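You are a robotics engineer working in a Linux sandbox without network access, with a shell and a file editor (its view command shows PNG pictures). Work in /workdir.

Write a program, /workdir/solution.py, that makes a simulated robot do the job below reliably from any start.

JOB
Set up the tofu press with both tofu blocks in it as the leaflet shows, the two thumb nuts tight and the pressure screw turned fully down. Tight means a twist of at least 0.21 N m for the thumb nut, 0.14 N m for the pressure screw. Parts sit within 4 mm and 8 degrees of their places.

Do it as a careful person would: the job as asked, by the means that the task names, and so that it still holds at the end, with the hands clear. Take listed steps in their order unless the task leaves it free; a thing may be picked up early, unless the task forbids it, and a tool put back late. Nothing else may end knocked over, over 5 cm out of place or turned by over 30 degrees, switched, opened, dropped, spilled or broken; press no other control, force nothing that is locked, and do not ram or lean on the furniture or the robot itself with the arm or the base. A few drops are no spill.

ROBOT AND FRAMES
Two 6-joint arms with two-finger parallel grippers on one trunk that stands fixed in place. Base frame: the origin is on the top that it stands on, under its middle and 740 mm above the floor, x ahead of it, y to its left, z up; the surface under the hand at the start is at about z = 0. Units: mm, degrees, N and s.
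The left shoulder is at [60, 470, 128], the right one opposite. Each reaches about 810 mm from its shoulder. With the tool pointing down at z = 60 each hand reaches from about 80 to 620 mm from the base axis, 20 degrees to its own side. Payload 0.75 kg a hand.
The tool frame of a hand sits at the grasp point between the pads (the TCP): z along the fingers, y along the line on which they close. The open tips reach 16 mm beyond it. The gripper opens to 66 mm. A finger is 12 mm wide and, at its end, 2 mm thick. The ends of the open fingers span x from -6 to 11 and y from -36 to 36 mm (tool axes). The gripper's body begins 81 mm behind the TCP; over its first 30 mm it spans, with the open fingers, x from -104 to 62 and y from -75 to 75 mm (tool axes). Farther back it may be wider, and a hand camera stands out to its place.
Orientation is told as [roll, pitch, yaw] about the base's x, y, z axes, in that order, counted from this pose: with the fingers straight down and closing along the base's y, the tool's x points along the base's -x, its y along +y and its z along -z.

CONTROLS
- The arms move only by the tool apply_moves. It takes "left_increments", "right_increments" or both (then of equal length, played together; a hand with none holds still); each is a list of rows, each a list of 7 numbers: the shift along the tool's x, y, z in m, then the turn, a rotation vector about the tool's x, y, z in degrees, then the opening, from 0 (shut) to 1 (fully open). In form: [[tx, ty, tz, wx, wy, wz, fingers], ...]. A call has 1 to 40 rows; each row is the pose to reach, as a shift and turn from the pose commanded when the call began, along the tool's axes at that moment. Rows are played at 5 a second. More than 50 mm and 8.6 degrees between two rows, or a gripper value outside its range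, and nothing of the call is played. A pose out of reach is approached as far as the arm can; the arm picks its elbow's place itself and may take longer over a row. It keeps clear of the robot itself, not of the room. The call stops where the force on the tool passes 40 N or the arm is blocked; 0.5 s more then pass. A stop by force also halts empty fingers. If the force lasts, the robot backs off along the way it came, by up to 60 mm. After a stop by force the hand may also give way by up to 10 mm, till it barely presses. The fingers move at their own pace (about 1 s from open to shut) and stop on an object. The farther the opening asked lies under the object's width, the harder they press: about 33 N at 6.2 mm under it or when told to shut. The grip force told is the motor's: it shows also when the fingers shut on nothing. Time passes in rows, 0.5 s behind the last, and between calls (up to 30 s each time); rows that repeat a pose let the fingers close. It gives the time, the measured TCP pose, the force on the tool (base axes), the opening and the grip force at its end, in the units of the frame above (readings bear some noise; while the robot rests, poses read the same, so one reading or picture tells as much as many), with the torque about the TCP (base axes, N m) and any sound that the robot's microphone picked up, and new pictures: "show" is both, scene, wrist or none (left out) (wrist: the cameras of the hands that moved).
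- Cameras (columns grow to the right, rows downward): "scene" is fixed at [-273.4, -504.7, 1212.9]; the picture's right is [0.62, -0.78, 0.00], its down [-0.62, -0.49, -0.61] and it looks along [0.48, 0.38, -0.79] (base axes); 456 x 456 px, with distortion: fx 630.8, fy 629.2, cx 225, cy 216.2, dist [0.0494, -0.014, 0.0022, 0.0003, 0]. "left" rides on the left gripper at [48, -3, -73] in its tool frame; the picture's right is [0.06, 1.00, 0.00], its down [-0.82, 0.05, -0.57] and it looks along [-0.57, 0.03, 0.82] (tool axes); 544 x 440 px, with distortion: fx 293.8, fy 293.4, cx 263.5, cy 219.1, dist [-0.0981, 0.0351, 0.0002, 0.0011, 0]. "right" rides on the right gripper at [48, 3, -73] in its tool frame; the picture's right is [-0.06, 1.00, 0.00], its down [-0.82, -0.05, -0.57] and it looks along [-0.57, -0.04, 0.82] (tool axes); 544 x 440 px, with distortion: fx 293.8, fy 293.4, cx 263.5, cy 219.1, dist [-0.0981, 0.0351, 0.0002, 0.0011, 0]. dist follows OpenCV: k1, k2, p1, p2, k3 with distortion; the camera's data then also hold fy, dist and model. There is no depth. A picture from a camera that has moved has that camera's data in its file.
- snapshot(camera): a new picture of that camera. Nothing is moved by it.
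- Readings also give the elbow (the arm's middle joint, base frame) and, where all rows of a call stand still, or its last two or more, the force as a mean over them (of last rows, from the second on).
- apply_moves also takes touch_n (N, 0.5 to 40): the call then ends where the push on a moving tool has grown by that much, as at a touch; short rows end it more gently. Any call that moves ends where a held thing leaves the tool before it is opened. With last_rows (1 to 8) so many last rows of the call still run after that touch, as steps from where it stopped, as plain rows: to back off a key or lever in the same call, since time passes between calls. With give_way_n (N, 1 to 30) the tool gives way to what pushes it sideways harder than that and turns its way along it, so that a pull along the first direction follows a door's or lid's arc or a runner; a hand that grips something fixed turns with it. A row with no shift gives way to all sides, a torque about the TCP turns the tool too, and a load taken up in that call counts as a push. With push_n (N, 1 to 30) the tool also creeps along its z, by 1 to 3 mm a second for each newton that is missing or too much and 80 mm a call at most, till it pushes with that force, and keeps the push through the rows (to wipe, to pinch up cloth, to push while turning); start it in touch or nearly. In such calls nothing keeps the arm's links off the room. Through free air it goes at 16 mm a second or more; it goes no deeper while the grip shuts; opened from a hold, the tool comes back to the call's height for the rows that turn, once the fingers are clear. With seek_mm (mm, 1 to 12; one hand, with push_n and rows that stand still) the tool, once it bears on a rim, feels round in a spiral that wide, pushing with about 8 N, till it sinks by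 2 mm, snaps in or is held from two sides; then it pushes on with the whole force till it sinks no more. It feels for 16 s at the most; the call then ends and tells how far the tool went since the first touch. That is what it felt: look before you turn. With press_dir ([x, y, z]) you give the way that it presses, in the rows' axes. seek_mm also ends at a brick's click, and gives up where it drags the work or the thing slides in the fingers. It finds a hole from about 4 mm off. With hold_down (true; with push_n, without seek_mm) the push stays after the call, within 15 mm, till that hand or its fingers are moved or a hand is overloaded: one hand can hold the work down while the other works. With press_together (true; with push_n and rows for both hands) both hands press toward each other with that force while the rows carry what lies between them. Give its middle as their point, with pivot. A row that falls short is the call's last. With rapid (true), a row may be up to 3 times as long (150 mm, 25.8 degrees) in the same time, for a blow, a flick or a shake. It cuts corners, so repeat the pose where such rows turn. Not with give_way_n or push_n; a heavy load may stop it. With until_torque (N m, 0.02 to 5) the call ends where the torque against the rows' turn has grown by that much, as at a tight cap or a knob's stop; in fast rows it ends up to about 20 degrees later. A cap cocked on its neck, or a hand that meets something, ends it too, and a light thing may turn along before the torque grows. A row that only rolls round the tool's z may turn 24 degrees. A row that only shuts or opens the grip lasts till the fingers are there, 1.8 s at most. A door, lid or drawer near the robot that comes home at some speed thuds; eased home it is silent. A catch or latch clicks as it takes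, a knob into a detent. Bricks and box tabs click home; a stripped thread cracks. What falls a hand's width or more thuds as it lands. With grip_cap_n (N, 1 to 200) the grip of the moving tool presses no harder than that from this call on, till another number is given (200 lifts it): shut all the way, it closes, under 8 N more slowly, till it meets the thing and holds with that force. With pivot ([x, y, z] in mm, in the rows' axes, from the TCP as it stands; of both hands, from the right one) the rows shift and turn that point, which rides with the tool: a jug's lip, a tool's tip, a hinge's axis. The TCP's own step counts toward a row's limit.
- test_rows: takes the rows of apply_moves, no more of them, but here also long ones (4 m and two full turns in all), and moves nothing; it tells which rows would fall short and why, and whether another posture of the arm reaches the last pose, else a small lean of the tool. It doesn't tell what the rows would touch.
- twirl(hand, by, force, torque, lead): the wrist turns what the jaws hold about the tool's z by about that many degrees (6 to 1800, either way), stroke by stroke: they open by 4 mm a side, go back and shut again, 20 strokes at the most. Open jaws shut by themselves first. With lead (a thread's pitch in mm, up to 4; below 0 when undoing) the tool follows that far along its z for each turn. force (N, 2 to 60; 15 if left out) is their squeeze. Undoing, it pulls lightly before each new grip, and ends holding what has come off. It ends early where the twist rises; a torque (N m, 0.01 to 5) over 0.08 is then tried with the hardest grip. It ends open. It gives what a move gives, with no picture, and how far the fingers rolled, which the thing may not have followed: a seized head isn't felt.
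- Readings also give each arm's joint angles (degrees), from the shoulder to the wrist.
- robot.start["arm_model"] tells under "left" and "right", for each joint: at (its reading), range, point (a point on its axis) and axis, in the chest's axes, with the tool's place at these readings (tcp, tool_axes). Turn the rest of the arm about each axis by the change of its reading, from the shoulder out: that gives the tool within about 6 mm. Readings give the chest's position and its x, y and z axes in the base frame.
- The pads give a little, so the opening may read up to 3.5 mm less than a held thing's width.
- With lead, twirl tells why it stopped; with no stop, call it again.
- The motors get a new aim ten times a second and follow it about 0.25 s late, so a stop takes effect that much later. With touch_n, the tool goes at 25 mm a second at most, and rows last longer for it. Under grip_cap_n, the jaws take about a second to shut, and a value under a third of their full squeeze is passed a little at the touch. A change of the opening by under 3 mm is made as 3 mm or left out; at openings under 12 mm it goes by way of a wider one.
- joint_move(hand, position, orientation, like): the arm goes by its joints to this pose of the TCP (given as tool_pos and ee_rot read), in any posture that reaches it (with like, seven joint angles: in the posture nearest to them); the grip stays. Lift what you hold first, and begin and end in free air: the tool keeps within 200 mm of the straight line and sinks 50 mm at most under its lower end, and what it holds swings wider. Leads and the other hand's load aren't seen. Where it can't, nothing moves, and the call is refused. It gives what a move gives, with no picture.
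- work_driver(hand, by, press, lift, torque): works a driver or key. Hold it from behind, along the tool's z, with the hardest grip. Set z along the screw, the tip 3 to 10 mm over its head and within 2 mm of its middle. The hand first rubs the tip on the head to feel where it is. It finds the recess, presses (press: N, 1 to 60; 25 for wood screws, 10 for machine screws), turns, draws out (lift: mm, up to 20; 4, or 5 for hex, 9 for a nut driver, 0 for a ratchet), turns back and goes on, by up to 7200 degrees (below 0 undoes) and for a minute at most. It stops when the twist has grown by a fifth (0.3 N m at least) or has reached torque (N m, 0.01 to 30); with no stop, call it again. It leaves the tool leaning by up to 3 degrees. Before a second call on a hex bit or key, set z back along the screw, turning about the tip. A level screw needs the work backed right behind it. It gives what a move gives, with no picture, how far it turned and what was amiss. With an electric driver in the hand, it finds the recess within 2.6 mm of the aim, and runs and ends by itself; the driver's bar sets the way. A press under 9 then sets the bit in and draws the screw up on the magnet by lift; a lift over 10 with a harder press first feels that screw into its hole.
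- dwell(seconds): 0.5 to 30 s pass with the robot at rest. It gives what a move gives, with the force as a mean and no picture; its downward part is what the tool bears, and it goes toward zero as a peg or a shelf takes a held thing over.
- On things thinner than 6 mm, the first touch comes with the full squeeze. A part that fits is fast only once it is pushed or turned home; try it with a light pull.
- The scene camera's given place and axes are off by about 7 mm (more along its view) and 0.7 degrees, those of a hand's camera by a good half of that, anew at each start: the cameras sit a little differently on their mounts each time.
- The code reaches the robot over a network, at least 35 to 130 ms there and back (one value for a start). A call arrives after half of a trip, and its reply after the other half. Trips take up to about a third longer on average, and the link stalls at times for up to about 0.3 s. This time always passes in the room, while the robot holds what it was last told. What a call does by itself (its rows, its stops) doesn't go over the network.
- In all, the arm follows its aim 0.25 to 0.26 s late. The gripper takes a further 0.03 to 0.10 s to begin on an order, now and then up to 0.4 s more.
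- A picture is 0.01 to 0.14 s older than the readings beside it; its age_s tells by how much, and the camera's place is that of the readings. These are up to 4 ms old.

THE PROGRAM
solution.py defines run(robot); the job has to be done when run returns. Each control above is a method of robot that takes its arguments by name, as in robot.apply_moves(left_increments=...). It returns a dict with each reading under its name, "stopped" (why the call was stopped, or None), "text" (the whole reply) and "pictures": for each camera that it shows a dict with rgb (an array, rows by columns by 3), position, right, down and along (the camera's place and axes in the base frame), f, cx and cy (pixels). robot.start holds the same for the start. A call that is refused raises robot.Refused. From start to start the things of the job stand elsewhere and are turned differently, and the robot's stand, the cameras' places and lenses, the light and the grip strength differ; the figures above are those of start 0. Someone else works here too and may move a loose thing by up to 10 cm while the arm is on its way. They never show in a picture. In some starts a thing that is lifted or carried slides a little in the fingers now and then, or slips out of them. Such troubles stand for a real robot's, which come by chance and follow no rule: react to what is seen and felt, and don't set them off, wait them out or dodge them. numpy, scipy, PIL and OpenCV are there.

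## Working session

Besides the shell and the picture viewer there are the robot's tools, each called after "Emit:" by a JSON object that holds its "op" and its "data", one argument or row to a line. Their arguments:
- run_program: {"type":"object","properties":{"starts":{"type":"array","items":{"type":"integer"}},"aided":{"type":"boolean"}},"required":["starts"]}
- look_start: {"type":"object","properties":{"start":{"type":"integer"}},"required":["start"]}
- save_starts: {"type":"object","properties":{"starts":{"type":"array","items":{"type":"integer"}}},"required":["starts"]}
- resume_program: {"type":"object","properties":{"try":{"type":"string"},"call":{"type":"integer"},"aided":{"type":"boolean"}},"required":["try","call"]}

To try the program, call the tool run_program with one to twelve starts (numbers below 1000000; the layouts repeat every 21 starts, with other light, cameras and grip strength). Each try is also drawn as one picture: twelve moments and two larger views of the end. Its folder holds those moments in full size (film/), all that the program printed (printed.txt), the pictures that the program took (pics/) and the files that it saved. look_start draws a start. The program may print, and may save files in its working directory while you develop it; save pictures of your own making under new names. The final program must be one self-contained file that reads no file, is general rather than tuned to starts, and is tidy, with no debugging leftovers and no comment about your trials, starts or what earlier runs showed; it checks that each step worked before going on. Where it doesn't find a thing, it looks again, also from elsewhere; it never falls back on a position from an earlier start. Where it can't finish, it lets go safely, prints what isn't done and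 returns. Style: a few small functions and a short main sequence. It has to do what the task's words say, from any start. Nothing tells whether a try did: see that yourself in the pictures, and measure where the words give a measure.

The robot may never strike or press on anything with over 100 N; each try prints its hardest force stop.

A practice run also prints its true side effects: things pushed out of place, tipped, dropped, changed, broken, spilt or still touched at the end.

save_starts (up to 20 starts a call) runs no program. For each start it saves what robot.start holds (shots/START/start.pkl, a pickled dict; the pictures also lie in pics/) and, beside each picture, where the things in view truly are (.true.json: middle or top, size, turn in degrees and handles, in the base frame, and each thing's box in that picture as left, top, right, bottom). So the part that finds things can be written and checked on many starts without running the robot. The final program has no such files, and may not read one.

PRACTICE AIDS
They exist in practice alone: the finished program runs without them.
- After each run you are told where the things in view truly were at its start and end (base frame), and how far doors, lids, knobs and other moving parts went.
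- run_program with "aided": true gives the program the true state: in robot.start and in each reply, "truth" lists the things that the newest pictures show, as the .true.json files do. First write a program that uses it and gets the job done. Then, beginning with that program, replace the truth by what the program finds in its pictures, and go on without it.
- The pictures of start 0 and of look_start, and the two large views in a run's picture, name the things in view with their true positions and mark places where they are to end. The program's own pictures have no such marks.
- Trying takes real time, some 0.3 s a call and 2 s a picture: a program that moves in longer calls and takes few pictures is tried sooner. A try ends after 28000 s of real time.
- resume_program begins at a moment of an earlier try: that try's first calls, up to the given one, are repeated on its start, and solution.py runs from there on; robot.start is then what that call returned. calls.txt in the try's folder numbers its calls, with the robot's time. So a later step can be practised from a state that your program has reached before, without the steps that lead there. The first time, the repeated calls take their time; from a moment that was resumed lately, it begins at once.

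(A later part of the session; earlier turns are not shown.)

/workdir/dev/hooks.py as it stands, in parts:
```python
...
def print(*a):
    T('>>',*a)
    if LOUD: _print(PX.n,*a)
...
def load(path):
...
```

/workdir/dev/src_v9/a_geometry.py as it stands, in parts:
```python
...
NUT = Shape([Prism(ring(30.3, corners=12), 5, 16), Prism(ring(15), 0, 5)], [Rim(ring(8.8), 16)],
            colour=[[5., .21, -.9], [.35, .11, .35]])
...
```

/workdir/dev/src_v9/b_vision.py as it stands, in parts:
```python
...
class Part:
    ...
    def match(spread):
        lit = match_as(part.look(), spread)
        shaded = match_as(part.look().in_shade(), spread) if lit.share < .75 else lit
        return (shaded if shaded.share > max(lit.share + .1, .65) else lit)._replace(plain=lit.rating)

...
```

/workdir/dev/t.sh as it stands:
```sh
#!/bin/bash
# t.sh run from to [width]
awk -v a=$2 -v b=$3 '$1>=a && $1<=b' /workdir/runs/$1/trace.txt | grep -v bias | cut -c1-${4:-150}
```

```bash
cd /workdir; dev/t.sh 064_start253 286 470 150 | grep -v "apply\|test\|obs base\|glide\|obs cross" | grep -v "search \(NUT\|SCREW\|HOLDER\)" | cut -c1-140
```

```text
290 >> off cross bar [-0.4 -0.5  1.  -0.   0.  -0.2]
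290 >> == step 7 first washer
293    obs washer 0 r0.18 r0.18 r0.18 r0.18 shift [0. 0. 0. 0. 0. 0.] at [ 423.6 -193.4   14.2]
293    obs pressure screw 0.5523800189013321 r0.55 s0.97/12 shift [-6.5  3.   0.7  0.1  0.9  0.1] at [ 388.  -296.1   26.3]
293    obs screw holder 0.8795045987563834 r0.88 s0.96/113 shift [-0.2 -0.   0.1  0.  -0.   0.1] at [ 427.2 -265.9    5.2]
293    obs washer 0.9291695624955008 r0.93 s0.96/47 shift [-3.8 -5.2  7.2  0.1 -0.  -0.2] at [ 424.1 -132.    10.2]
293    obs thumb nut 0 r0.36 r0.43 r0.48 s0.64/60 r0.56 s0.65/32 shift [-0.  0.  0.  0. -0.  0.] at [ 421.  -194.9    4.3]
293 >> first washer: the washer is no longer there
299    obs mold 0.7737420095113082 r0.77 s0.81/224 r0.77 s0.78/224 shift [ 0.  0.  0.  0. -0. -0.] at [236.3 -13.9  26.3]
301    obs washer 0.9358387424103973 r0.94 s0.98/51 shift [-0.1 -0.1  0.1  0.  -0.   0.1] at [ 424.1 -132.    10.5]
301    obs thumb nut 0 r0.56 s0.48/60 r0.62 s0.52/60 r0.59 s0.49/60 r0.65 s0.54/62 shift [0. 0. 0. 0. 0. 0.] at [ 421.  -194.8    4.4]
301    obs thumb nut 0 r0.18 r0.18 r0.18 r0.18 shift [ 0.  0.  0. -0.  0. -0.] at [ 274.2 -240.7    4.9]
301    obs pressure screw 0.8184531958584826 r0.81 s0.63/56 r0.76 s0.64/55 r0.82 s0.95/62 shift [-1.8  0.4 -0.2  2.9 10.9 -2.1] at [ 387.5 -
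301    obs screw holder 0.8898189670382814 r0.89 s0.97/113 shift [ 0.   0.   0.1  0.  -0.  -0. ] at [ 427.4 -265.7    4.6]
301    search WASHER 0.53 [556.5 -24.   12.6]
301    search WASHER 0.51 [562.7 -17.6   3.1]
303    obs washer 0.929693804973897 r0.93 s0.87/52 r0.93 s0.88/52 shift [-0.1 -0.1  0.1  0.  -0.   0. ] at [ 423.9 -132.1   10.7]
303    obs thumb nut 0 r0.64 s0.47/62 r0.72 s0.52/62 r0.67 s0.47/62 r0.73 s0.51/62 shift [ 0. -0.  0.  0.  0. -0.] at [ 421.  -194.9    4.4]
303    obs thumb nut 0.7452802257043569 r0.75 s0.90/60 shift [ 0.   0.1 -0.   0.  -0.  -0.1] at [ 274.1 -240.7    4.9]
303    obs pressure screw 0.8752979583256203 r0.88 s0.88/80 r0.87 s0.86/80 shift [ 3.1 -0.5 -0.6 -0.  -0.1 -1.4] at [ 387.6 -296.9   24.2]
303    obs screw holder 0.9252799468185002 r0.93 s0.95/108 shift [ 0.1  0.   0.   0.   0.  -0. ] at [ 427.2 -265.8    4.7]
303    search WASHER 0.54 [552.5 -27.7  13. ]
303    search WASHER 0.54 [561.8 -18.4   2.9]
305    obs washer 0.8952386990250093 r0.90 s0.90/49 r0.90 s0.90/48 shift [-0.1 -0.1  0.1  0.  -0.   0.4] at [ 423.6 -132.3   11.2]
305    obs thumb nut 0.557169150161446 r0.56 s0.62/60 r0.65 s0.66/60 r0.57 s0.58/62 r0.66 s0.67/62 shift [ 2.7 -1.  -2.6 -0.5 -0.3 -0.6] at 
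305    obs thumb nut 0 r0.18 r0.18 r0.18 r0.18 shift [ 0. -0.  0.  0.  0.  0.] at [ 274.1 -240.6    4.8]
305    obs pressure screw 0.877546353953204 r0.88 s0.94/80 shift [-0.3  0.1  0.  -0.3 -0.7 -0.1] at [ 387.2 -296.7   25.3]
305    obs screw holder 0.9073852096207229 r0.91 s1.00/94 shift [ 0.   0.   0.1  0.  -0.   0. ] at [ 426.9 -265.8    4.9]
305    search WASHER 0.6 [ 376.3 -185.1   13.5]
305    search WASHER 0.58 [ 376.2 -181.6    1.9]
307    obs washer 0.9157516734424355 r0.92 s0.85/52 r0.91 s0.87/52 shift [-0.  -0.   0.1 -0.   0.  -0.1] at [ 423.2 -132.6   11.9]
307    obs thumb nut 0 r0.67 s0.50/62 r0.74 s0.55/60 r0.68 s0.58/62 r0.72 s0.57/62 shift [ 0. -0. -0. -0.  0. -0.] at [ 423.5 -193.5    1.8]
307    obs thumb nut 0.9235610356361676 r0.92 s0.95/62 shift [-0.1  0.1 -0.1  0.   0.  -0. ] at [ 274.  -240.4    4.7]
307    obs pressure screw 0.802843359503214 r0.80 s0.91/70 shift [-0.3  0.   0.1 -0.1  0.1  1.2] at [ 387.1 -296.5   25.7]
307    obs screw holder 0.39481697233438656 r0.18 r0.18 r0.39 r0.57 s0.73/61 shift [34.3 32.9 -4.1  1.1 -0.2  0.2] at [ 393.  -299.1    0.9]
307    search WASHER 0.42 [124.4 -80.6  13.3]
307    search WASHER 0.92 [ 434.8 -187.8    1. ]
307    obs washer 0 r0.18 r0.18 r0.18 r0.18 shift [-0.  0.  0. -0. -0.  0.] at [ 434.8 -187.8    1. ]
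309    search WASHER 0.4 [ 376.3 -184.    12.8]
309    search WASHER 0.4 [ 376.  -181.8    3.1]
311    obs washer 0.6361927053429596 r0.64 s0.80/10 r0.63 s0.80/10 shift [ 0.   0.   0.1  0.  -0.   0. ] at [ 423.2 -132.8   12.4]
311    obs thumb nut 0 r0.47 r0.45 r0.48 r0.55 s0.56/50 shift [-0.  0. -0.  0.  0. -0.] at [ 423.5 -193.4    1.8]
311    obs thumb nut 0.8083245881116201 r0.81 s0.96/49 shift [-0.1  0.  -0.  -0.   0.   0. ] at [ 274.  -240.2    4.7]
311    obs pressure screw 0.8346874725528488 r0.83 s0.79/55 r0.83 s0.87/48 shift [ 0.2  0.  -0.   0.1 -0.1  0.1] at [ 387.  -296.4   25.5]
311    obs screw holder 0.8566937922245133 r0.35 r0.42 r0.86 s0.99/89 shift [-34.1 -31.8   5.2  -0.2   0.   -0.3] at [ 426.5 -266.6    5.3]
311    search WASHER 0.41 [ 392.7 -322.8   14.2]
311    search WASHER 0.43 [ 393.2 -326.2    2.2]
313    obs washer 0.9344100528437868 r0.93 s0.98/51 shift [ 0.1  0.   0.   0.  -0.   0. ] at [ 423.3 -132.8   12.4]
313    obs thumb nut 0.5453104596165546 r0.55 s0.56/60 r0.62 s0.65/60 r0.64 s0.47/60 r0.61 s0.56/60 shift [ 0.2 -0.  -0.3  0.  -0.  -1. ] at
313    obs thumb nut 0 r0.18 r0.18 r0.18 r0.18 shift [-0.  0.  0. -0. -0. -0.] at [ 274.  -240.1    4.6]
313    obs pressure screw 0 r0.45 r0.45 r0.51 s0.90/12 shift [ 0.  0.  0. -0. -0. -0.] at [ 387.  -296.4   25.5]
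313    obs screw holder 0.9082719555067452 r0.91 s0.96/113 shift [-0.2 -0.7 -0.5 -0.5  0.1 -0.1] at [ 426.7 -266.     4.9]
313    search WASHER 0.52 [315.  110.7  13.1]
313    search WASHER 0.52 [314.  119.2   4.3]
315    obs washer 0 r0.18 r0.18 r0.18 r0.18 shift [ 0.  0.  0.  0. -0.  0.] at [ 423.1 -133.    12.8]
315    obs thumb nut 0 r0.40 r0.41 r0.40 r0.46 shift [ 0.  0.  0.  0.  0. -0.] at [ 423.6 -193.3    1.6]
315    obs thumb nut 0.9095871072338919 r0.91 s0.89/62 r0.91 s0.94/62 shift [ 0.   0.1 -0.  -0.   0.  -0.1] at [ 274.1 -239.9    4.6]
315    obs pressure screw 0.7499857478237174 r0.75 s0.91/63 shift [ 0.   0.  -0.  -0.   0.1 -1.5] at [ 386.9 -296.3   25.6]
315    obs screw holder 0.9234797785731448 r0.92 s1.00/83 shift [-0.1 -0.1 -0.2  0.   0.2  0. ] at [ 426.8 -265.9    4.7]
315    search WASHER 0.52 [ 399.6 -332.4   12.8]
315    search WASHER 0.48 [ 408.3 -327.     2.5]
317    obs washer 0.9335657053702855 r0.93 s0.94/52 shift [ 0.  -0.   0.2 -0.  -0.  -0. ] at [ 423.2 -133.    13. ]
317    obs thumb nut 0 r0.18 r0.18 r0.25 r0.43 shift [-0. -0.  0. -0.  0. -0.] at [ 423.6 -193.2    1.6]
317    obs thumb nut 0 r0.18 r0.18 r0.18 r0.18 shift [ 0. -0.  0.  0.  0.  0.] at [ 274.1 -239.9    4.7]
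317    obs pressure screw 0 r0.18 r0.18 r0.18 r0.18 shift [ 0. -0.  0. -0. -0.  0.] at [ 386.9 -296.3   25.6]
317    obs screw holder 0 r0.18 r0.18 r0.18 r0.18 shift [-0.  0.  0.  0. -0.  0.] at [ 426.8 -265.9    4.7]
317    search WASHER 0.55 [552.8 -23.3  13.1]
317    search WASHER 0.55 [563.  -20.4   4. ]
319    obs washer 0.9201491201822762 r0.92 s0.92/51 shift [-0.  -0.  -0.  -0.  -0.  -0.4] at [ 423.1 -133.    13. ]
319    obs thumb nut 0.6156239289599722 r0.62 s0.63/38 r0.67 s0.67/39 r0.60 s0.56/37 r0.70 s0.58/37 shift [ 0.  -0.  -0.1 -0.1  0.  -0.5] at
319    obs thumb nut 0 r0.18 r0.18 r0.18 r0.18 shift [ 0.  0.  0.  0.  0. -0.] at [ 274.1 -239.9    4.7]
319    obs pressure screw 0 r0.18 r0.18 r0.18 r0.18 shift [-0.  0.  0. -0. -0. -0.] at [ 386.9 -296.3   25.6]
319    obs screw holder 0 r0.18 r0.18 r0.40 r0.38 shift [ 0.  0. -0. -0.  0.  0.] at [ 426.8 -265.9    4.7]
319    search WASHER 0.5 [413.2  35.   13.3]
319    search WASHER 0.51 [420.2  39.8   2.8]
321    obs washer 0 r0.18 r0.18 r0.31 r0.29 shift [ 0. -0.  0. -0. -0. -0.] at [ 423.1 -133.    13.1]
321    obs thumb nut 0 r0.18 r0.18 r0.18 r0.18 shift [ 0.  0. -0.  0. -0.  0.] at [ 423.6 -193.2    1.6]
321    obs thumb nut 0 r0.18 r0.18 r0.18 r0.18 shift [ 0.  0.  0.  0.  0. -0.] at [ 274.1 -239.9    4.7]
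321    obs pressure screw 0 r0.18 r0.18 r0.18 r0.18 shift [-0.  0.  0. -0. -0. -0.] at [ 386.9 -296.3   25.6]
321    obs screw holder 0 r0.18 r0.18 r0.18 r0.18 shift [ 0.  0. -0. -0.  0.  0.] at [ 426.8 -265.9    4.7]
321    search WASHER 0.52 [553.9 -22.9  12.6]
321    search WASHER 0.51 [563.7 -19.9   3.6]
323    obs washer 0.9390672151921391 r0.94 s0.90/51 shift [-0.  -0.   0.1  0.   0.   0.3] at [ 423.1 -133.1   13.2]
323    obs thumb nut 0.5582729080711676 r0.56 s0.58/62 r0.64 s0.67/60 r0.61 s0.51/60 r0.66 s0.59/62 shift [ 0.1  0.  -0.1  0.1 -0.1  0.4] at
323    obs thumb nut 0.9063669654002362 r0.91 s0.98/62 shift [-0.  -0.   0.1  0.  -0.  -0. ] at [ 274.1 -239.9    4.7]
323    obs pressure screw 0 r0.48 r0.46 r0.57 s0.89/17 shift [ 0.  0.  0. -0.  0.  0.] at [ 387.  -296.3   25.6]
323    obs screw holder 0.91694199117201 r0.92 s0.98/54 shift [ 0.  -0.   0.1 -0.   0.   0. ] at [ 426.9 -265.8    4.7]
323    search WASHER 0.47 [560.1 -35.3  13.5]
323    search WASHER 0.48 [564.9 -25.8   3. ]
325    obs washer 0.9232390700401112 r0.92 s0.92/52 shift [ 0.   0.  -0.   0.  -0.  -0.1] at [ 423.2 -133.    13.1]
325    obs thumb nut 0 r0.63 s0.50/62 r0.71 s0.50/62 r0.63 s0.55/62 r0.71 s0.55/62 shift [ 0.  0.  0. -0.  0. -0.] at [ 423.8 -193.1    1.4]
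325    obs thumb nut 0.9062876631921222 r0.91 s0.91/57 shift [ 0.  0. -0. -0.  0.  0.] at [ 274.1 -239.8    4.7]
325    obs pressure screw 0.8347245318833737 r0.83 s0.89/79 r0.86 s0.88/80 shift [ 0.   0.  -0.  -0.1 -0.1  1.4] at [ 386.9 -296.3   25.6]
325    obs screw holder 0.8933243333019925 r0.89 s0.98/104 shift [0.  0.  0.2 0.  0.  0. ] at [ 426.9 -265.8    4.8]
325    search WASHER 0.4 [ 410.5 -142.4   13.2]
325    search WASHER 0.93 [ 426.7 -122.6    1.5]
325    obs washer 0.7878104575163398 r0.79 s1.00/11 shift [-0.6  0.1  0.1 -0.  -0.   0. ] at [ 426.1 -122.5    1.6]
328    obs washer 0.801078431372549 r0.80 s0.91/11 shift [-2.6 -8.5  8.7  0.   0.   2.6] at [ 423.9 -131.2   10.3]
328    obs washer 0.8812230435077766 r0.88 s0.92/50 shift [-0.   0.2 -0.1  0.  -0.1 -0.9] at [ 423.3 -132.5   12.4]
328    obs thumb nut 0.5390904406418489 r0.54 s0.65/60 r0.59 s0.65/60 r0.56 s0.53/60 r0.59 s0.59/62 shift [ 0.  -0.  -0.1  0.  -0.1 -0.5] at
328 >> first washer: the washer is no longer there
334    obs mold 0.8146406552189153 r0.81 s0.85/224 r0.81 s0.79/224 shift [-0.  0.  0.  0.  0. -0.] at [235.3 -13.6  26. ]
336    obs washer 0.9411601860002693 r0.94 s0.94/51 shift [ 0.   0.   0.   0.  -0.   0.1] at [ 423.3 -132.5   12.5]
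336    obs thumb nut 0.5592069644948172 r0.56 s0.58/62 r0.61 s0.73/62 r0.57 s0.58/60 r0.69 s0.65/62 shift [ 0.   0.  -0.   0.   0.   0.2] at
336    obs thumb nut 0 r0.18 r0.18 r0.18 r0.18 shift [-0.  0.  0. -0. -0.  0.] at [ 274.2 -239.5    4.3]
336    obs pressure screw 0 r0.18 r0.18 r0.43 r0.52 s0.64/42 shift [ 0. -0. -0.  0. -0. -0.] at [ 387.1 -295.9   25.3]
336    obs screw holder 0.9090169783765936 r0.91 s0.98/101 shift [ 0.  -0.1  0.1 -0.2  0.   0.1] at [ 427.  -265.3    4.4]
336    search WASHER 0.51 [554.1 -24.3  13.6]
336    search WASHER 0.52 [561.7 -17.7   2.9]
338    obs washer 0.9246148326061977 r0.92 s0.85/52 r0.92 s0.86/51 shift [ 0.   0.  -0.   0.  -0.   0.1] at [ 423.3 -132.5   12.5]
338    obs thumb nut 0 r0.65 s0.50/62 r0.73 s0.55/62 r0.62 s0.48/62 r0.72 s0.52/62 shift [-0. -0.  0. -0.  0. -0.] at [ 423.9 -192.7    1. ]
338    obs thumb nut 0.7483964706787194 r0.75 s0.93/60 shift [-0.  0.  0.  0. -0. -0.] at [ 274.2 -239.5    4.4]
338    obs pressure screw 0.8909257713212135 r0.89 s0.91/79 shift [ 0.1 -0.  -0.   0.   0.1 -0.4] at [ 387.1 -295.9   25.2]
338    obs screw holder 0.9160954472049311 r0.92 s0.94/106 shift [ 0.  0. -0.  0.  0. -0.] at [ 427.  -265.3    4.3]
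338    search WASHER 0.59 [552.5 -25.4  13.4]
338    search WASHER 0.57 [562.2 -16.4   3.3]
340    obs washer 0.8954020491730776 r0.90 s0.90/49 r0.90 s0.90/49 shift [0.  0.  0.  0.  0.  0.1] at [ 423.3 -132.5   12.6]
340    obs thumb nut 0.5954487896282051 r0.60 s0.61/60 r0.67 s0.69/60 r0.59 s0.60/60 r0.69 s0.62/60 shift [ 0.  -0.  -0.  -0.   0.  -0.2] at
340    obs thumb nut 0 r0.18 r0.18 r0.18 r0.18 shift [ 0.  0.  0. -0. -0. -0.] at [ 274.2 -239.5    4.4]
340    obs pressure screw 0.8876087303482086 r0.89 s0.91/82 shift [-0.1  0.   0.  -0.1 -0.3 -0.2] at [ 387.  -295.9   25.3]
340    obs screw holder 0.8933151082163857 r0.89 s0.97/113 shift [ 0.  -0.   0.  -0.1 -0.1  0. ] at [ 427.  -265.3    4.4]
340    search WASHER 0.6 [ 376.1 -184.6   13.3]
340    search WASHER 0.56 [ 376.6 -180.8    3.6]
342    obs washer 0.9144516113144128 r0.91 s0.90/52 shift [ 0.  0.  0. -0. -0. -0.] at [ 423.3 -132.5   12.6]
342    obs thumb nut 0 r0.65 s0.49/62 r0.71 s0.52/62 r0.65 s0.52/58 r0.72 s0.61/62 shift [ 0.  0. -0.  0. -0.  0.] at [ 424.  -192.7    1. ]
342    obs thumb nut 0.9149073904703481 r0.91 s0.94/62 shift [ 0.  0. -0. -0.  0.  0.] at [ 274.2 -239.5    4.3]
342    obs pressure screw 0.7787376675514031 r0.78 s0.85/79 r0.77 s0.85/80 shift [ 0.  -0.   0.   0.   0.   0.4] at [ 387.1 -295.9   25.3]
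342    obs screw holder 0 r0.33 r0.33 r0.45 r0.54 s0.68/41 shift [-0.  0.  0. -0.  0.  0.] at [ 427.  -265.3    4.4]
342    search WASHER 0.43 [ 396.8 -326.4   12.8]
342    search WASHER 0.91 [ 431.3 -126.7    2.9]
342    obs washer 0.7843790849673202 r0.78 s1.00/11 shift [-0.1 -0.2  0.  -0.  -0.  -0. ] at [ 431.3 -126.9    2.9]
345    obs washer 0.7809477124183006 r0.78 s0.91/11 shift [-5.  -3.7  5.4  0.  -0.   0.3] at [ 426.3 -130.7    8.3]
345    obs washer 0.8979125754216633 r0.90 s0.92/50 shift [ 0.2  0.2 -0.1 -0.  -0.1 -0.2] at [ 423.6 -132.3   12.2]
345    obs thumb nut 0.5244358874620736 r0.52 s0.60/60 r0.59 s0.63/60 r0.55 s0.67/60 r0.59 s0.66/60 shift [-0.  -0.  -0.  -0.   0.1  0.3] at
347    obs washer 0.809359477124183 r0.81 s0.86/14 r0.80 s1.00/11 shift [ 0.  -0.   0.1 -0.  -0.   0. ] at [ 424.3 -132.1   10.7]
347    obs washer 0.8811077790564417 r0.88 s0.96/50 shift [-0.  -0.   0.1 -0.  -0.   0.1] at [ 423.5 -132.3   12.3]
347    obs thumb nut 0.5669501355294628 r0.57 s0.62/53 r0.62 s0.66/53 r0.56 s0.75/54 r0.65 s0.55/55 shift [ 0.   0.  -0.   0.  -0.  -0.2] at
357    obs washer 0.652463418349817 r0.65 s0.77/38 r0.67 s0.84/38 shift [ 0.1 -0.   0.4  0.  -0.5  0. ] at [ 422.8 -132.8   48.9]
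360    obs washer 0.4814203462647981 r0.48 s0.56/38 r0.71 s0.88/38 r0.49 s0.64/37 r0.73 s0.90/38 shift [-0.2  0.   0.3  0.  -0.4 -0. ] at [1
365 >> lowered washer 18.5 [ 0.4  1.  18.1] [-0.   0.3  0.3]
366    obs washer 0.6508480959309916 r0.65 s0.79/38 r0.65 s0.88/40 shift [-0.1  0.   0.1 -0.   0.  -0. ] at [143.5  -8.7 145.5]
370 >> lowered washer 6.5 [-0.2 -0.3  4.6] [-0.1  0.1  0.1]
370 >> lowered washer 4 [-0.2 -0.3  4.6] [-0.1  0.1  0.1]
371    obs washer 0.6301624148477216 r0.63 s0.90/31 shift [-0.1  0.   0.1 -0.1 -0.  -0. ] at [142.9  -9.8 132.2]
376    obs washer 0.9119438613975421 r0.91 s1.00/34 shift [-0.8 -0.1  0.8 -0.  -0.1  0.1] at [142.9 -10.  128.4]
376 >> off washer [-0.8 -0.1  0.8 -0.  -0.1  0.1]
376 >> == step 8 second washer
379    obs washer 0 r0.18 r0.44 r0.32 r0.45 shift [0. 0. 0. 0. 0. 0.] at [ 423.6 -132.3   12.4]
379    obs thumb nut 0.550969514366608 r0.55 s0.63/60 r0.60 s0.69/60 r0.56 s0.65/60 r0.61 s0.69/60 shift [-0.  -0.1 -0.1 -0.   0.1 -0.4] at 
379 >> second washer: the washer is no longer there
385    obs mold 0.7794776735016603 r0.78 s0.78/224 r0.82 s0.77/224 shift [-0.  0.  0.  0.  0.  0.] at [235.  -12.8  25.6]
< truncated lines 152-197 >
...ift [ 0. -0.  0.  0. -0. -0.] at [ 427.4 -265.1    4.3]
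401    search WASHER 0.55 [553.5 -22.3  12.7]
401    search WASHER 0.52 [70.9 68.4  3.2]
403    obs thumb nut 0.6070281222790304 r0.60 s0.61/44 r0.67 s0.69/46 r0.61 s0.60/43 r0.67 s0.73/45 shift [ 0.7 -1.2 -1.2  0.1 -0.3 -4.8] at
403    obs thumb nut 0 r0.18 r0.18 r0.18 r0.18 shift [-0.  0.  0. -0. -0.  0.] at [ 274.6 -239.2    4.1]
403    obs pressure screw 0 r0.18 r0.18 r0.18 r0.18 shift [0. 0. 0. 0. 0. 0.] at [ 387.4 -295.7   25. ]
403    obs screw holder 0 r0.18 r0.18 r0.36 r0.39 shift [ 0.  0.  0.  0.  0. -0.] at [ 427.4 -265.2    4.3]
403    search WASHER 0.57 [403.8  26.6  13. ]
403    search WASHER 0.56 [408.9  32.8   3.1]
405    obs thumb nut 0 r0.18 r0.18 r0.18 r0.18 shift [ 0.  0. -0. -0.  0.  0.] at [ 425.6 -192.9   -0.5]
405    obs thumb nut 0 r0.18 r0.18 r0.18 r0.18 shift [-0.  0.  0. -0. -0.  0.] at [ 274.6 -239.2    4.1]
405    obs pressure screw 0 r0.18 r0.18 r0.18 r0.18 shift [0. 0. 0. 0. 0. 0.] at [ 387.4 -295.7   25. ]
405    obs screw holder 0 r0.18 r0.18 r0.18 r0.18 shift [ 0.  0.  0.  0.  0. -0.] at [ 427.4 -265.2    4.3]
405    search WASHER 0.53 [553.7 -21.7  13.1]
405    search WASHER 0.53 [563.9 -19.3   2.8]
407    obs thumb nut 0.5372539696209389 r0.54 s0.33/58 r0.62 s0.67/58 r0.59 s0.50/56 r0.68 s0.59/58 shift [-0.8  1.2  1.7 -0.  -0.  -3.6] at
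407    obs thumb nut 0.7670744308178095 r0.77 s0.96/56 shift [-0. -0. -0. -0. -0.  0.] at [ 274.5 -239.2    4.1]
407    obs pressure screw 0 r0.18 r0.18 r0.18 r0.18 shift [ 0. -0.  0.  0.  0. -0.] at [ 387.4 -295.7   25. ]
407    obs screw holder 0 r0.18 r0.18 r0.23 r0.29 shift [-0.  0.  0.  0.  0.  0.] at [ 427.4 -265.2    4.3]
407    search WASHER 0.41 [610.3 -29.4  12.3]
407    search WASHER 0.41 [ 189.5 -215.3    2.3]
409    obs thumb nut 0 r0.62 s0.47/62 r0.68 s0.50/62 r0.62 s0.58/62 r0.70 s0.59/62 shift [-0. -0.  0. -0.  0. -0.] at [ 424.6 -192.4    1.3]
409    obs thumb nut 0.8903925892518465 r0.89 s0.91/58 shift [ 0.  0. -0. -0. -0. -0.] at [ 274.6 -239.2    4.1]
409    obs pressure screw 0.8409401763404518 r0.84 s0.96/80 shift [ 0.   0.  -0.  -0.  -0.   0.7] at [ 387.4 -295.7   25. ]
409    obs screw holder 0.8813603832060743 r0.88 s0.98/104 shift [0.2 0.  0.4 0.1 0.  0. ] at [ 427.2 -265.2    4.6]
409    search WASHER 0.44 [ 196.7 -107.2   12.5]
409    search WASHER 0.45 [191.1 -98.3   3.3]
411    obs thumb nut 0.6310208631732852 r0.63 s0.53/60 r0.70 s0.60/60 r0.62 s0.55/62 r0.68 s0.56/62 shift [-0.   0.1 -0.3 -0.   0.1 -0.4] at
411    obs thumb nut 0.8905858982533554 r0.89 s0.97/62 shift [-0. -0. -0. -0. -0.  0.] at [ 274.6 -239.2    4.1]
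411    obs pressure screw 0.8307618463829983 r0.83 s0.87/66 r0.82 s0.85/77 shift [ 0.  -0.   0.  -0.   0.   0.6] at [ 387.4 -295.7   25.1]
411    obs screw holder 0.8869247143191796 r0.89 s1.00/94 shift [-0.1  0.  -0.1  0.1 -0.   0. ] at [ 427.4 -265.2    4.5]
411    search WASHER 0.46 [558.2 -23.6  13.6]
411    search WASHER 0.47 [563.2 -10.7   3.2]
413    obs thumb nut 0.5947184638774087 r0.59 s0.57/62 r0.67 s0.63/62 r0.62 s0.61/62 r0.68 s0.60/62 shift [ 0.   0.  -0.1 -0.   0.1 -0.3] at
413    obs thumb nut 0.7700103459433204 r0.77 s0.87/60 r0.77 s0.88/60 shift [-0.  0. -0.  0.  0.  0.] at [ 274.6 -239.2    4.1]
413    obs pressure screw 0.23036849094581918 r0.18 r0.18 r0.23 r0.63 s1.00/22 shift [-12.8 -13.3  39.3  -0.    8.6   2.7] at [ 406.9 -259.4
413    obs screw holder 0.531476382515181 r0.53 s1.00/11 shift [ 0.  -0.   0.  -0.   0.  -0.1] at [ 427.4 -265.2    4.5]
413    search WASHER 0.42 [406.6 -78.   13.3]
413    search WASHER 0.43 [410.5 -70.5   2.3]
415    obs thumb nut 0.6566987997946967 r0.66 s0.55/58 r0.72 s0.55/58 r0.65 s0.60/58 r0.73 s0.54/58 shift [ 0.   0.  -0.   0.   0.   0.1] at
415    obs thumb nut 0 r0.18 r0.18 r0.18 r0.21 shift [-0.  0.  0.  0.  0. -0.] at [ 274.6 -239.2    4.1]
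415    obs pressure screw 0.5234332114353528 r0.54 s0.53/42 r0.62 s0.63/23 r0.52 s0.56/77 r0.67 s0.75/75 shift [  6.3 -16.8  -6.4  11.1  32.
415    obs screw holder 0.8705682782998613 r0.87 s0.90/81 r0.88 s0.89/81 shift [ 0.  0.  0. -0. -0.  0.] at [ 427.4 -265.2    4.5]
415    search WASHER 0.43 [ 373.2 -327.2   12.2]
415    search WASHER 0.43 [ 391.8 -304.     2.7]
417    obs thumb nut 0.5670891767550357 r0.57 s0.67/56 r0.69 s0.75/58 r0.55 s0.56/60 r0.68 s0.60/58 shift [ 0.   0.1 -0.1  0.2 -0.  -0.1] at
417    obs thumb nut 0.7746030000454411 r0.77 s0.98/62 shift [-0. -0.  0. -0. -0.  0.] at [ 274.5 -239.2    4.1]
417    obs pressure screw 0 r0.18 r0.18 r0.22 r0.37 shift [ 0.  0.  0. -0. -0.  0.] at [ 421.9 -269.1   32.2]
417    obs screw holder 0 r0.18 r0.18 r0.23 r0.31 shift [ 0. -0.  0.  0.  0.  0.] at [ 427.4 -265.2    4.4]
417    search WASHER 0.42 [617.9 -28.9  12.7]
417    search WASHER 0.41 [624.5 -23.    3.1]
419    obs thumb nut 0 r0.18 r0.18 r0.18 r0.18 shift [ 0.  0. -0.  0. -0.  0.] at [ 424.4 -192.4    1. ]
419    obs thumb nut 0 r0.18 r0.18 r0.23 r0.24 shift [-0.  0.  0. -0. -0.  0.] at [ 274.5 -239.2    4.1]
419    obs pressure screw 0 r0.18 r0.18 r0.18 r0.18 shift [ 0.  0.  0. -0. -0.  0.] at [ 421.9 -269.1   32.2]
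419    obs screw holder 0 r0.18 r0.18 r0.18 r0.18 shift [ 0. -0.  0.  0.  0.  0.] at [ 427.4 -265.2    4.4]
419    search WASHER 0.34 [ 227.1 -108.6   13.3]
419    search WASHER 0.35 [355.8 -61.2   3. ]
421    obs thumb nut 0 r0.18 r0.18 r0.18 r0.18 shift [ 0.  0. -0.  0. -0.  0.] at [ 424.4 -192.4    1. ]
421    obs thumb nut 0 r0.18 r0.18 r0.18 r0.18 shift [-0.  0.  0. -0. -0.  0.] at [ 274.5 -239.2    4.1]
421    obs pressure screw 0 r0.18 r0.18 r0.18 r0.18 shift [ 0.  0.  0. -0. -0.  0.] at [ 421.9 -269.1   32.2]
421    obs screw holder 0 r0.18 r0.18 r0.18 r0.18 shift [ 0. -0.  0.  0.  0.  0.] at [ 427.4 -265.2    4.4]
421    search WASHER 0.42 [338.3  57.5  12.1]
421    search WASHER 0.4 [335.   61.    2.9]
423    obs thumb nut 0 r0.18 r0.18 r0.18 r0.18 shift [ 0.  0. -0.  0. -0.  0.] at [ 424.4 -192.4    1. ]
423    obs thumb nut 0 r0.18 r0.18 r0.18 r0.18 shift [-0.  0.  0. -0. -0.  0.] at [ 274.5 -239.2    4.1]
423    obs pressure screw 0 r0.18 r0.18 r0.18 r0.18 shift [ 0.  0.  0. -0. -0.  0.] at [ 421.9 -269.1   32.2]
423    obs screw holder 0 r0.18 r0.18 r0.18 r0.18 shift [ 0. -0.  0.  0.  0.  0.] at [ 427.4 -265.2    4.4]
423    search WASHER 0.56 [33.9 62.4 12.8]
423    search WASHER 0.55 [23.  68.1  3.3]
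425    obs thumb nut 0 r0.18 r0.18 r0.18 r0.18 shift [ 0.  0. -0.  0. -0.  0.] at [ 424.4 -192.4    1. ]
425    obs thumb nut 0 r0.18 r0.18 r0.18 r0.18 shift [-0.  0.  0. -0. -0.  0.] at [ 274.5 -239.2    4.1]
425    obs pressure screw 0 r0.18 r0.18 r0.18 r0.18 shift [ 0.  0.  0. -0. -0.  0.] at [ 421.9 -269.1   32.2]
425    obs screw holder 0 r0.18 r0.18 r0.18 r0.18 shift [ 0. -0.  0.  0.  0.  0.] at [ 427.4 -265.2    4.4]
425    search WASHER 0.43 [555.6  40.   12.4]
425    search WASHER 0.43 [563.   44.5   2.9]
427    obs thumb nut 0 r0.59 s0.46/60 r0.69 s0.57/62 r0.62 s0.50/62 r0.68 s0.53/62 shift [ 0.  0. -0.  0. -0.  0.] at [ 424.4 -192.4    1. ]
427    obs thumb nut 0.811671739354363 r0.81 s0.97/35 shift [-0. -0.  0.  0. -0.  0.] at [ 274.5 -239.2    4.1]
427    obs pressure screw 0.42241327300150827 r0.42 r0.61 s0.84/16 r0.69 s0.76/70 shift [ 3.9  1.  24.1  0.  -3.1 14.3] at [ 425.6 -253.4   
427    obs screw holder 0.7838028388198826 r0.78 s0.94/65 shift [ 0. -0. -0. -0.  0. -0.] at [ 427.3 -265.2    4.4]
427    search WASHER 0.48 [556.1  44.4  12.7]
427    search WASHER 0.45 [562.9  46.5   3.2]
429    obs thumb nut 0.6113011372869425 r0.61 s0.55/55 r0.66 s0.63/55 r0.63 s0.56/53 r0.68 s0.48/56 shift [ 0.  -0.  -0.  -0.   0.   0.1] at
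429    obs thumb nut 0.7625244515402604 r0.76 s1.00/44 shift [-0. -0.  0. -0. -0.  0.] at [ 274.5 -239.2    4.1]
429    obs pressure screw 0.508265797296577 r0.44 r0.49 s0.67/35 r0.51 s0.73/49 r0.72 s0.86/49 shift [ 7.1 -2.6 -4.9 19.1  5.8 10.4] at [ 42
429    obs screw holder 0.9220953494515346 r0.92 s0.95/103 shift [ 0.  0. -0.  0.  0. -0.] at [ 427.3 -265.2    4.4]
429    search WASHER 0.62 [554.3 -24.4  13.4]
429    search WASHER 0.62 [564.2 -17.1   3.5]
431    search WASHER 0.52 [556.8 -21.5  12.7]
431    search WASHER 0.53 [564.8 -19.5   2.3]
433    obs thumb nut 0 r0.44 r0.53 s0.46/60 r0.44 r0.51 s0.45/60 shift [-0. -0.  0.  0. -0.  0.] at [ 424.3 -192.4    0.9]
433    obs thumb nut 0 r0.18 r0.18 r0.18 r0.18 shift [-0.  0. -0.  0.  0. -0.] at [ 274.5 -239.2    4.1]
433    obs pressure screw 0.668235294117647 r0.67 s0.76/34 r0.63 s0.73/64 r0.71 s0.72/88 shift [ 0.6 -0.7  2.  -1.6 -0.4  0.2] at [ 423.8 -2
433    obs screw holder 0.877021239362318 r0.88 s0.96/100 shift [ 0.  -0.1  0.  -0.  -0.   0. ] at [ 427.2 -265.2    4.4]
433    search WASHER 0.56 [557.7 -22.2  12.6]
433    search WASHER 0.56 [563.6 -16.5   3. ]
435    obs thumb nut 0.6808603078652178 r0.68 s0.52/62 r0.74 s0.52/62 r0.70 s0.52/62 r0.72 s0.48/62 shift [-0.  -0.  -0.   0.1  0.1 -0.1] at
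435    obs thumb nut 0.9093255092686108 r0.91 s0.92/60 shift [-0.  0. -0.  0.  0.  0.] at [ 274.5 -239.2    4.1]
435    obs pressure screw 0.6221052631578947 r0.62 s0.61/37 r0.64 s0.63/35 r0.65 s0.80/30 shift [-0.5  0.2 -0.2 -0.3 -1.   3.2] at [ 424.7 -
435    obs screw holder 0.9163355705343259 r0.92 s0.93/105 shift [-0.  -0.  -0.1  0.   0.  -0. ] at [ 427.3 -265.2    4.4]
435    search WASHER 0.45 [ 394.9 -326.8   13. ]
435    search WASHER 0.48 [ 402.  -330.3    2.8]
437    obs thumb nut 0.41020295837633297 r0.41 r0.50 s0.67/12 r0.43 r0.51 s0.60/10 shift [ 0.  -0.1  0.  -0.1 -0.   0.2] at [ 424.4 -192.5  
437    obs thumb nut 0 r0.18 r0.18 r0.18 r0.18 shift [-0.  0.  0.  0.  0. -0.] at [ 274.6 -239.3    4.1]
437    obs pressure screw 0.818469631755141 r0.61 s0.58/23 r0.62 s0.72/23 r0.82 s0.88/40 shift [ -7.5   0.5  -1.    8.3  19.7 -12.4] at [ 42
437    obs screw holder 0.8564710626260894 r0.82 s0.48/103 r0.78 s0.48/107 r0.86 s0.89/101 shift [ 3.1 -0.1 -0.4 -0.3 -0.1 -0.1] at [ 424.2 
437    search WASHER 0.45 [ 381.2 -290.8   12.9]
437    search WASHER 0.45 [ 381.9 -289.9    3.7]
439    obs thumb nut 0.5676924302831187 r0.57 s0.56/60 r0.65 s0.63/60 r0.56 s0.53/62 r0.68 s0.59/60 shift [-0.   0.  -0.   0.  -0.1 -0. ] at
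439    obs thumb nut 0.8027705411554784 r0.80 s0.93/28 shift [-0. -0.  0.  0.  0.  0.] at [ 274.5 -239.4    4.1]
439    obs pressure screw 0 r0.51 r0.52 r0.51 s0.64/38 r0.65 s0.69/18 shift [ 0. -0.  0. -0.  0. -0.] at [ 429.2 -259.2   14. ]
439    obs screw holder 0.8710458667491159 r0.87 s0.91/76 shift [-1.4 -0.4  0.6 -0.2  0.3  0.1] at [ 425.8 -264.6    4.3]
439    search WASHER 0.48 [555.1  29.3  13. ]
439    search WASHER 0.48 [562.2  34.4   3.4]
441    obs thumb nut 0 r0.68 s0.40/62 r0.73 s0.45/62 r0.68 s0.57/62 r0.74 s0.55/62 shift [ 0.  0.  0. -0.  0. -0.] at [ 424.5 -192.4    1.2]
441    obs thumb nut 0.8860879769741371 r0.89 s0.90/60 shift [ 0. -0.  0.  0.  0. -0.] at [ 274.5 -239.3    4.2]
441    obs pressure screw 0.7562990196078432 r0.48 s0.63/40 r0.51 s0.68/39 r0.76 s0.97/31 shift [  6.    0.7   1.    9.8 -30.4   0.2] at [ 4
441    obs screw holder 0.91359121921852 r0.91 s0.95/105 shift [ 0.   0.   0.5  0.2  0.  -0. ] at [ 425.8 -264.6    4.9]
441    search WASHER 0.49 [ 397.5 -326.8   13.2]
441    search WASHER 0.5 [ 408.3 -330.8    3.6]
443    obs thumb nut 0 r0.18 r0.18 r0.18 r0.18 shift [ 0.  0.  0.  0. -0.  0.] at [ 424.5 -192.4    1.3]
443    obs thumb nut 0 r0.18 r0.18 r0.21 r0.21 shift [ 0.  0.  0. -0. -0.  0.] at [ 274.5 -239.3    4.1]
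443    obs pressure screw 0 r0.18 r0.18 r0.23 r0.18 shift [-0.  0.  0. -0. -0. -0.] at [ 425.8 -261.7   10.7]
443    obs screw holder 0 r0.18 r0.18 r0.20 r0.18 shift [ 0.  0.  0. -0.  0.  0.] at [ 425.8 -264.6    4.9]
443    search WASHER 0.53 [551.4 -21.3  13.2]
443    search WASHER 0.53 [562.2 -21.4   4.6]
445    obs thumb nut 0 r0.18 r0.18 r0.34 r0.35 shift [ 0.  0.  0.  0. -0.  0.] at [ 424.5 -192.4    1.3]
445    obs thumb nut 0.7625607048556602 r0.76 s0.79/62 r0.78 s0.82/60 shift [ 0.  0. -0.  0.  0.  0.] at [ 274.5 -239.2    4.1]
445    obs pressure screw 0 r0.18 r0.18 r0.32 r0.18 shift [ 0. -0. -0. -0.  0.  0.] at [ 425.8 -261.7   10.8]
445    obs screw holder 0 r0.18 r0.18 r0.18 r0.18 shift [ 0.  0.  0. -0. -0. -0.] at [ 425.8 -264.6    4.9]
445    search WASHER 0.42 [362.8  30.2  13.1]
445    search WASHER 0.43 [371.5  32.3   3.6]
447    obs thumb nut 0 r0.38 r0.38 r0.49 s0.46/11 r0.49 s0.57/31 shift [ 0. -0.  0. -0.  0. -0.] at [ 424.6 -192.4    1.3]
447    obs thumb nut 0 r0.18 r0.18 r0.18 r0.18 shift [ 0.  0. -0.  0. -0. -0.] at [ 274.5 -239.2    4.1]
447    obs pressure screw 0 r0.18 r0.18 r0.42 r0.18 shift [ 0. -0. -0. -0.  0.  0.] at [ 425.8 -261.7   10.8]
447    obs screw holder 0 r0.18 r0.18 r0.35 r0.18 shift [ 0.  0.  0. -0. -0. -0.] at [ 425.8 -264.6    4.9]
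447    search WASHER 0.54 [552.6 -20.3  13. ]
447    search WASHER 0.54 [563.3 -21.3   3.4]
449    search WASHER 0.42 [159.6  15.8 128.3]
449    search WASHER 0.42 [163.3   8.8 140.8]
449    search WASHER 0.42 [216.4 -64.9  21.4]
451    search WASHER 0.44 [126.8 -36.8 128.7]
451    search WASHER 0.85 [156.  -16.9 141.7]
451    search WASHER 0.43 [308.6 -14.7  19.5]
451    obs washer 0.8500107089800653 r0.85 s0.82/51 r0.85 s0.80/51 shift [ 4.   4.3 -5.2 -1.4  1.2 -0.4] at [150.9 -14.1 136.4]
454    obs washer 0.7929055258467022 r0.79 s1.00/10 shift [ 5.3  6.1 -6.   2.7 -1.6 -1.7] at [144.  -10.6 130. ]
454    obs drip pan 0.6573010053879909 r0.66 s0.63/60 r0.74 s0.78/59 r0.67 s0.65/60 r0.75 s0.78/60 shift [ 0.   0.   0.  -0.1  0.1 -0.1] at 
454    obs mold 0.7128059767084158 r0.71 s0.81/130 r0.69 s0.83/131 shift [-0.  0.  0.  0. -0.  0.] at [235.9 -13.4  25.7]
454    obs pressing plate 0.755175988798 r0.75 s0.53/38 r0.75 s0.55/38 r0.76 s0.85/38 shift [-0.5  0.8 -0.  -0.1  0.1  0.6] at [236.9 -13.4 
454    obs tofu block 0.5231372549019608 r0.52 r0.79 s1.00/10 shift [ 0.1 -0.8  0.   0.1  0.   0.5] at [209.8 -11.6  33.7]
454    obs washer 0 r0.77 r0.77 r0.80 s1.00/11 shift [ 0.  0.  0. -0.  0. -0.] at [143.2 -10.  128.4]
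456    obs washer 0.7476673941153678 r0.75 s0.98/41 shift [ 0.   0.2 -0.6  0.2  0.2  0.5] at [143.1 -10.3 129.4]
456    obs drip pan 0.5937606791097567 r0.59 s0.57/40 r0.66 s0.88/40 r0.63 s0.66/41 r0.66 s0.90/40 shift [-0. -0. -0.  0.  0.  0.] at [235.7
456    obs mold 0.6072957203315554 r0.61 s0.76/51 r0.60 s0.92/51 shift [-0.  0.  0.  0. -0.  0.] at [235.7 -13.5  25.8]
456    obs pressing plate 0.5641920125349945 r0.56 s0.79/23 r0.67 s0.78/28 shift [ 0.6 -0.1 -0.1 -0.  -0.   0.2] at [236.1 -13.3  74. ]
456    obs tofu block 0 r0.62 r0.67 r0.78 r0.18 shift [ 0. -0.  0.  0.  0. -0.] at [209.6 -11.7  33.8]
456    obs washer 0.7665168744810706 r0.77 s0.97/32 shift [ 0.  -0.1  0.1  0.1 -0.   0. ] at [143.1 -10.1 128.6]
467    obs washer 0.34974972823087375 r0.35 r0.79 s0.95/40 shift [ 0.6  0.2  0.3 -0.  -0.1 -0. ] at [143.3 -11.2 161.9]
470    obs washer 0.3652715032749131 r0.37 r0.79 s0.96/40 shift [-0. -0.  0.  0. -0.  0.] at [327.7 -17.1 180.6]
```

```bash
cd /workdir; dev/t.sh 064_start253 205 292 150 | grep "search \(NUT\|WASHER\)\|obs thumb\|obs washer" | sed 's/shift \[[^]]*\]//' | head -24 | cut -c1-120; python3 - <<'E'
import cv2,pickle
import re
n=[int(l.split()[0]) for l in open('/workdir/runs/064_start253/trace.txt') if 'search NUT' in l][0]
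a=pickle.load(open('/workdir/runs/064_start253/l%04d.pkl'%n,'rb'))['pic']['rgb'][...,::-1]
b=cv2.imread('/workdir/runs/064_start253/v%04d.jpg'%n)
cv2.imwrite('/workdir/dev/m1.png',b); print(n)
E
```

```text
215    search WASHER 0.94 [ 424.3 -192.1   13.2]
215    search WASHER 0.93 [ 429.3 -188.     2.7]
215    obs washer 0.9365991589548466 r0.94 s0.90/52  at [ 424.6 -192.3   13. ]
215    search WASHER 0.91 [ 423.2 -131.7   12.9]
215    search WASHER 0.92 [ 428.1 -125.2    2.6]
215    obs washer 0.9187864094886534 r0.92 s0.92/52  at [ 427.8 -126.1    3.1]
215    search NUT 0.92 [ 376.6 -184.1    3.3]
215    obs thumb nut 0.9222326776988401 r0.92 s0.97/62  at [ 376.7 -184.2    3.7]
215    search NUT 0.75 [ 274.4 -240.     3.8]
215    obs thumb nut 0.7476266068068225 r0.75 s0.93/60  at [ 274.2 -240.7    3.9]
218    obs thumb nut 0.7792201001404604 r0.78 s0.86/62 r0.78 s0.90/62  at [ 274.5 -240.8    5.6]
220    obs thumb nut 0.7599289997572364 r0.76 s0.81/58 r0.75 s0.83/58  at [ 274.5 -240.9    5.6]
253    obs washer 0.9069394548157697 r0.91 s0.96/51  at [ 423.9 -193.3   13.9]
253    obs thumb nut 0.9256489395117187 r0.93 s0.98/55  at [ 376.9 -184.6    3.8]
253    obs thumb nut 0.8893485802173151 r0.89 s0.96/52  at [ 274.3 -240.9    5.3]
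255    obs washer 0.8688829713799668 r0.87 s1.00/39  at [ 423.7 -193.4   14.2]
255    obs thumb nut 0.4185504109346066 r0.44 r0.44 r0.42 r0.65 s0.73/39  at [ 421.1 -194.7    4.8]
255    obs thumb nut 0.8991676836244253 r0.90 s1.00/59  at [ 274.3 -240.8    5.2]
215
```

View /workdir/dev/m1.png

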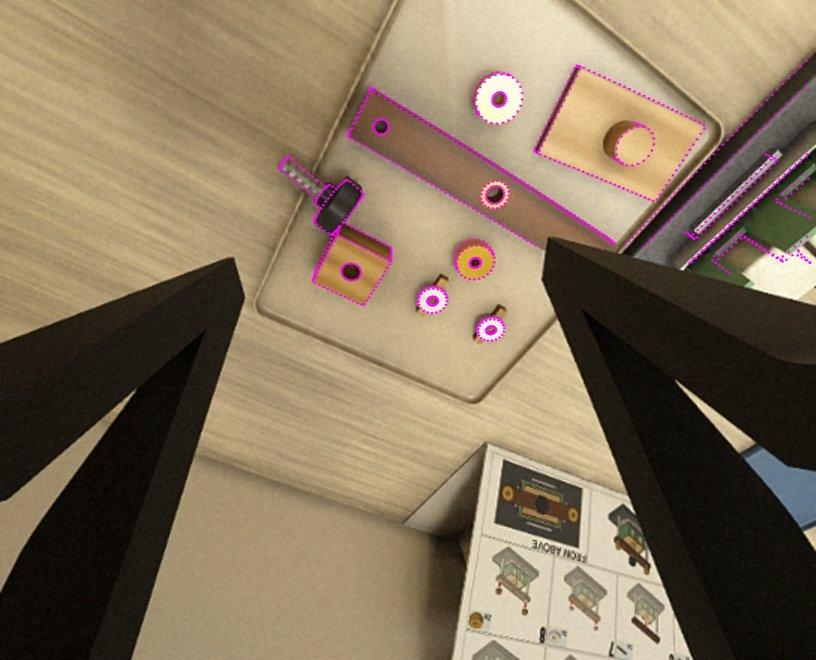

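```bash
cd /workdir; cat > dev/jumps.py <<'E'
import re,glob,pickle,numpy as np,collections,sys
names={'washer':'nylon washer','mold':'tofu mold','base':'tofu press base'}
st=collections.defaultdict(lambda:[0,0]); ex=[]
for f in sorted(glob.glob('runs/0[5-9]*/trace.txt')):
    if int(f[5:8])<int(sys.argv[1]): continue
    for l in open(f):
        m=re.match(r'(\d+) +obs ([a-z ]+?) (True|0\.\d+) .*shift \[([^\]]*)\] at \[([^\]]*)\]',l)
        if not m: continue
        s=np.array(m.group(4).split(),float); at=np.array(m.group(5).split(),float); d=np.linalg.norm(s[:3])
        if d<10 or m.group(2)=='screw holder': continue
        o=pickle.load(open(f[:-9]+'l%04d.pkl'%int(m.group(1)),'rb'))
        held=any(p[0]==m.group(2) and p[2] and np.linalg.norm(p[1][:3,3]-at)<3 for p in o['parts'])
        T=[np.array(t['centre']) for t in o['truth'] if t['name']==names.get(m.group(2),m.group(2))]
        err=min([np.linalg.norm((t-at)[:2]) for t in T],default=99)
        good=err<(22 if 'screw' in m.group(2) else 10)
        k=('held' if held else 'free',m.group(2),int(min(d,39)//5*5)); st[k][not good]+=1
for k in sorted(st): print(k,'true',st[k][0],'false',st[k][1])
E
python3 dev/jumps.py 51
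```

```text
('free', 'base', 10) true 9 false 3
('free', 'base', 15) true 1 false 1
('free', 'drip pan', 10) true 1 false 0
('free', 'drip pan', 15) true 0 false 1
('free', 'drip pan', 25) true 1 false 0
('free', 'drip pan', 30) true 1 false 1
('free', 'drip pan', 35) true 2 false 1
('free', 'pressing plate', 10) true 1 false 0
('free', 'pressing plate', 30) true 1 false 0
('free', 'pressure screw', 10) true 0 false 2
('free', 'pressure screw', 15) true 1 false 6
('free', 'pressure screw', 20) true 1 false 1
('free', 'pressure screw', 35) true 0 false 3
('free', 'thumb nut', 35) true 1 false 2
('free', 'tofu block', 10) true 0 false 6
('free', 'tofu block', 15) true 0 false 1
('free', 'tofu block', 35) true 0 false 1
('free', 'washer', 10) true 5 false 0
('held', 'pressure screw', 10) true 1 false 0
('held', 'tofu block', 10) true 6 false 2
('held', 'tofu block', 15) true 2 false 0
('held', 'tofu block', 20) true 1 false 0
('held', 'tofu block', 25) true 1 false 1
```

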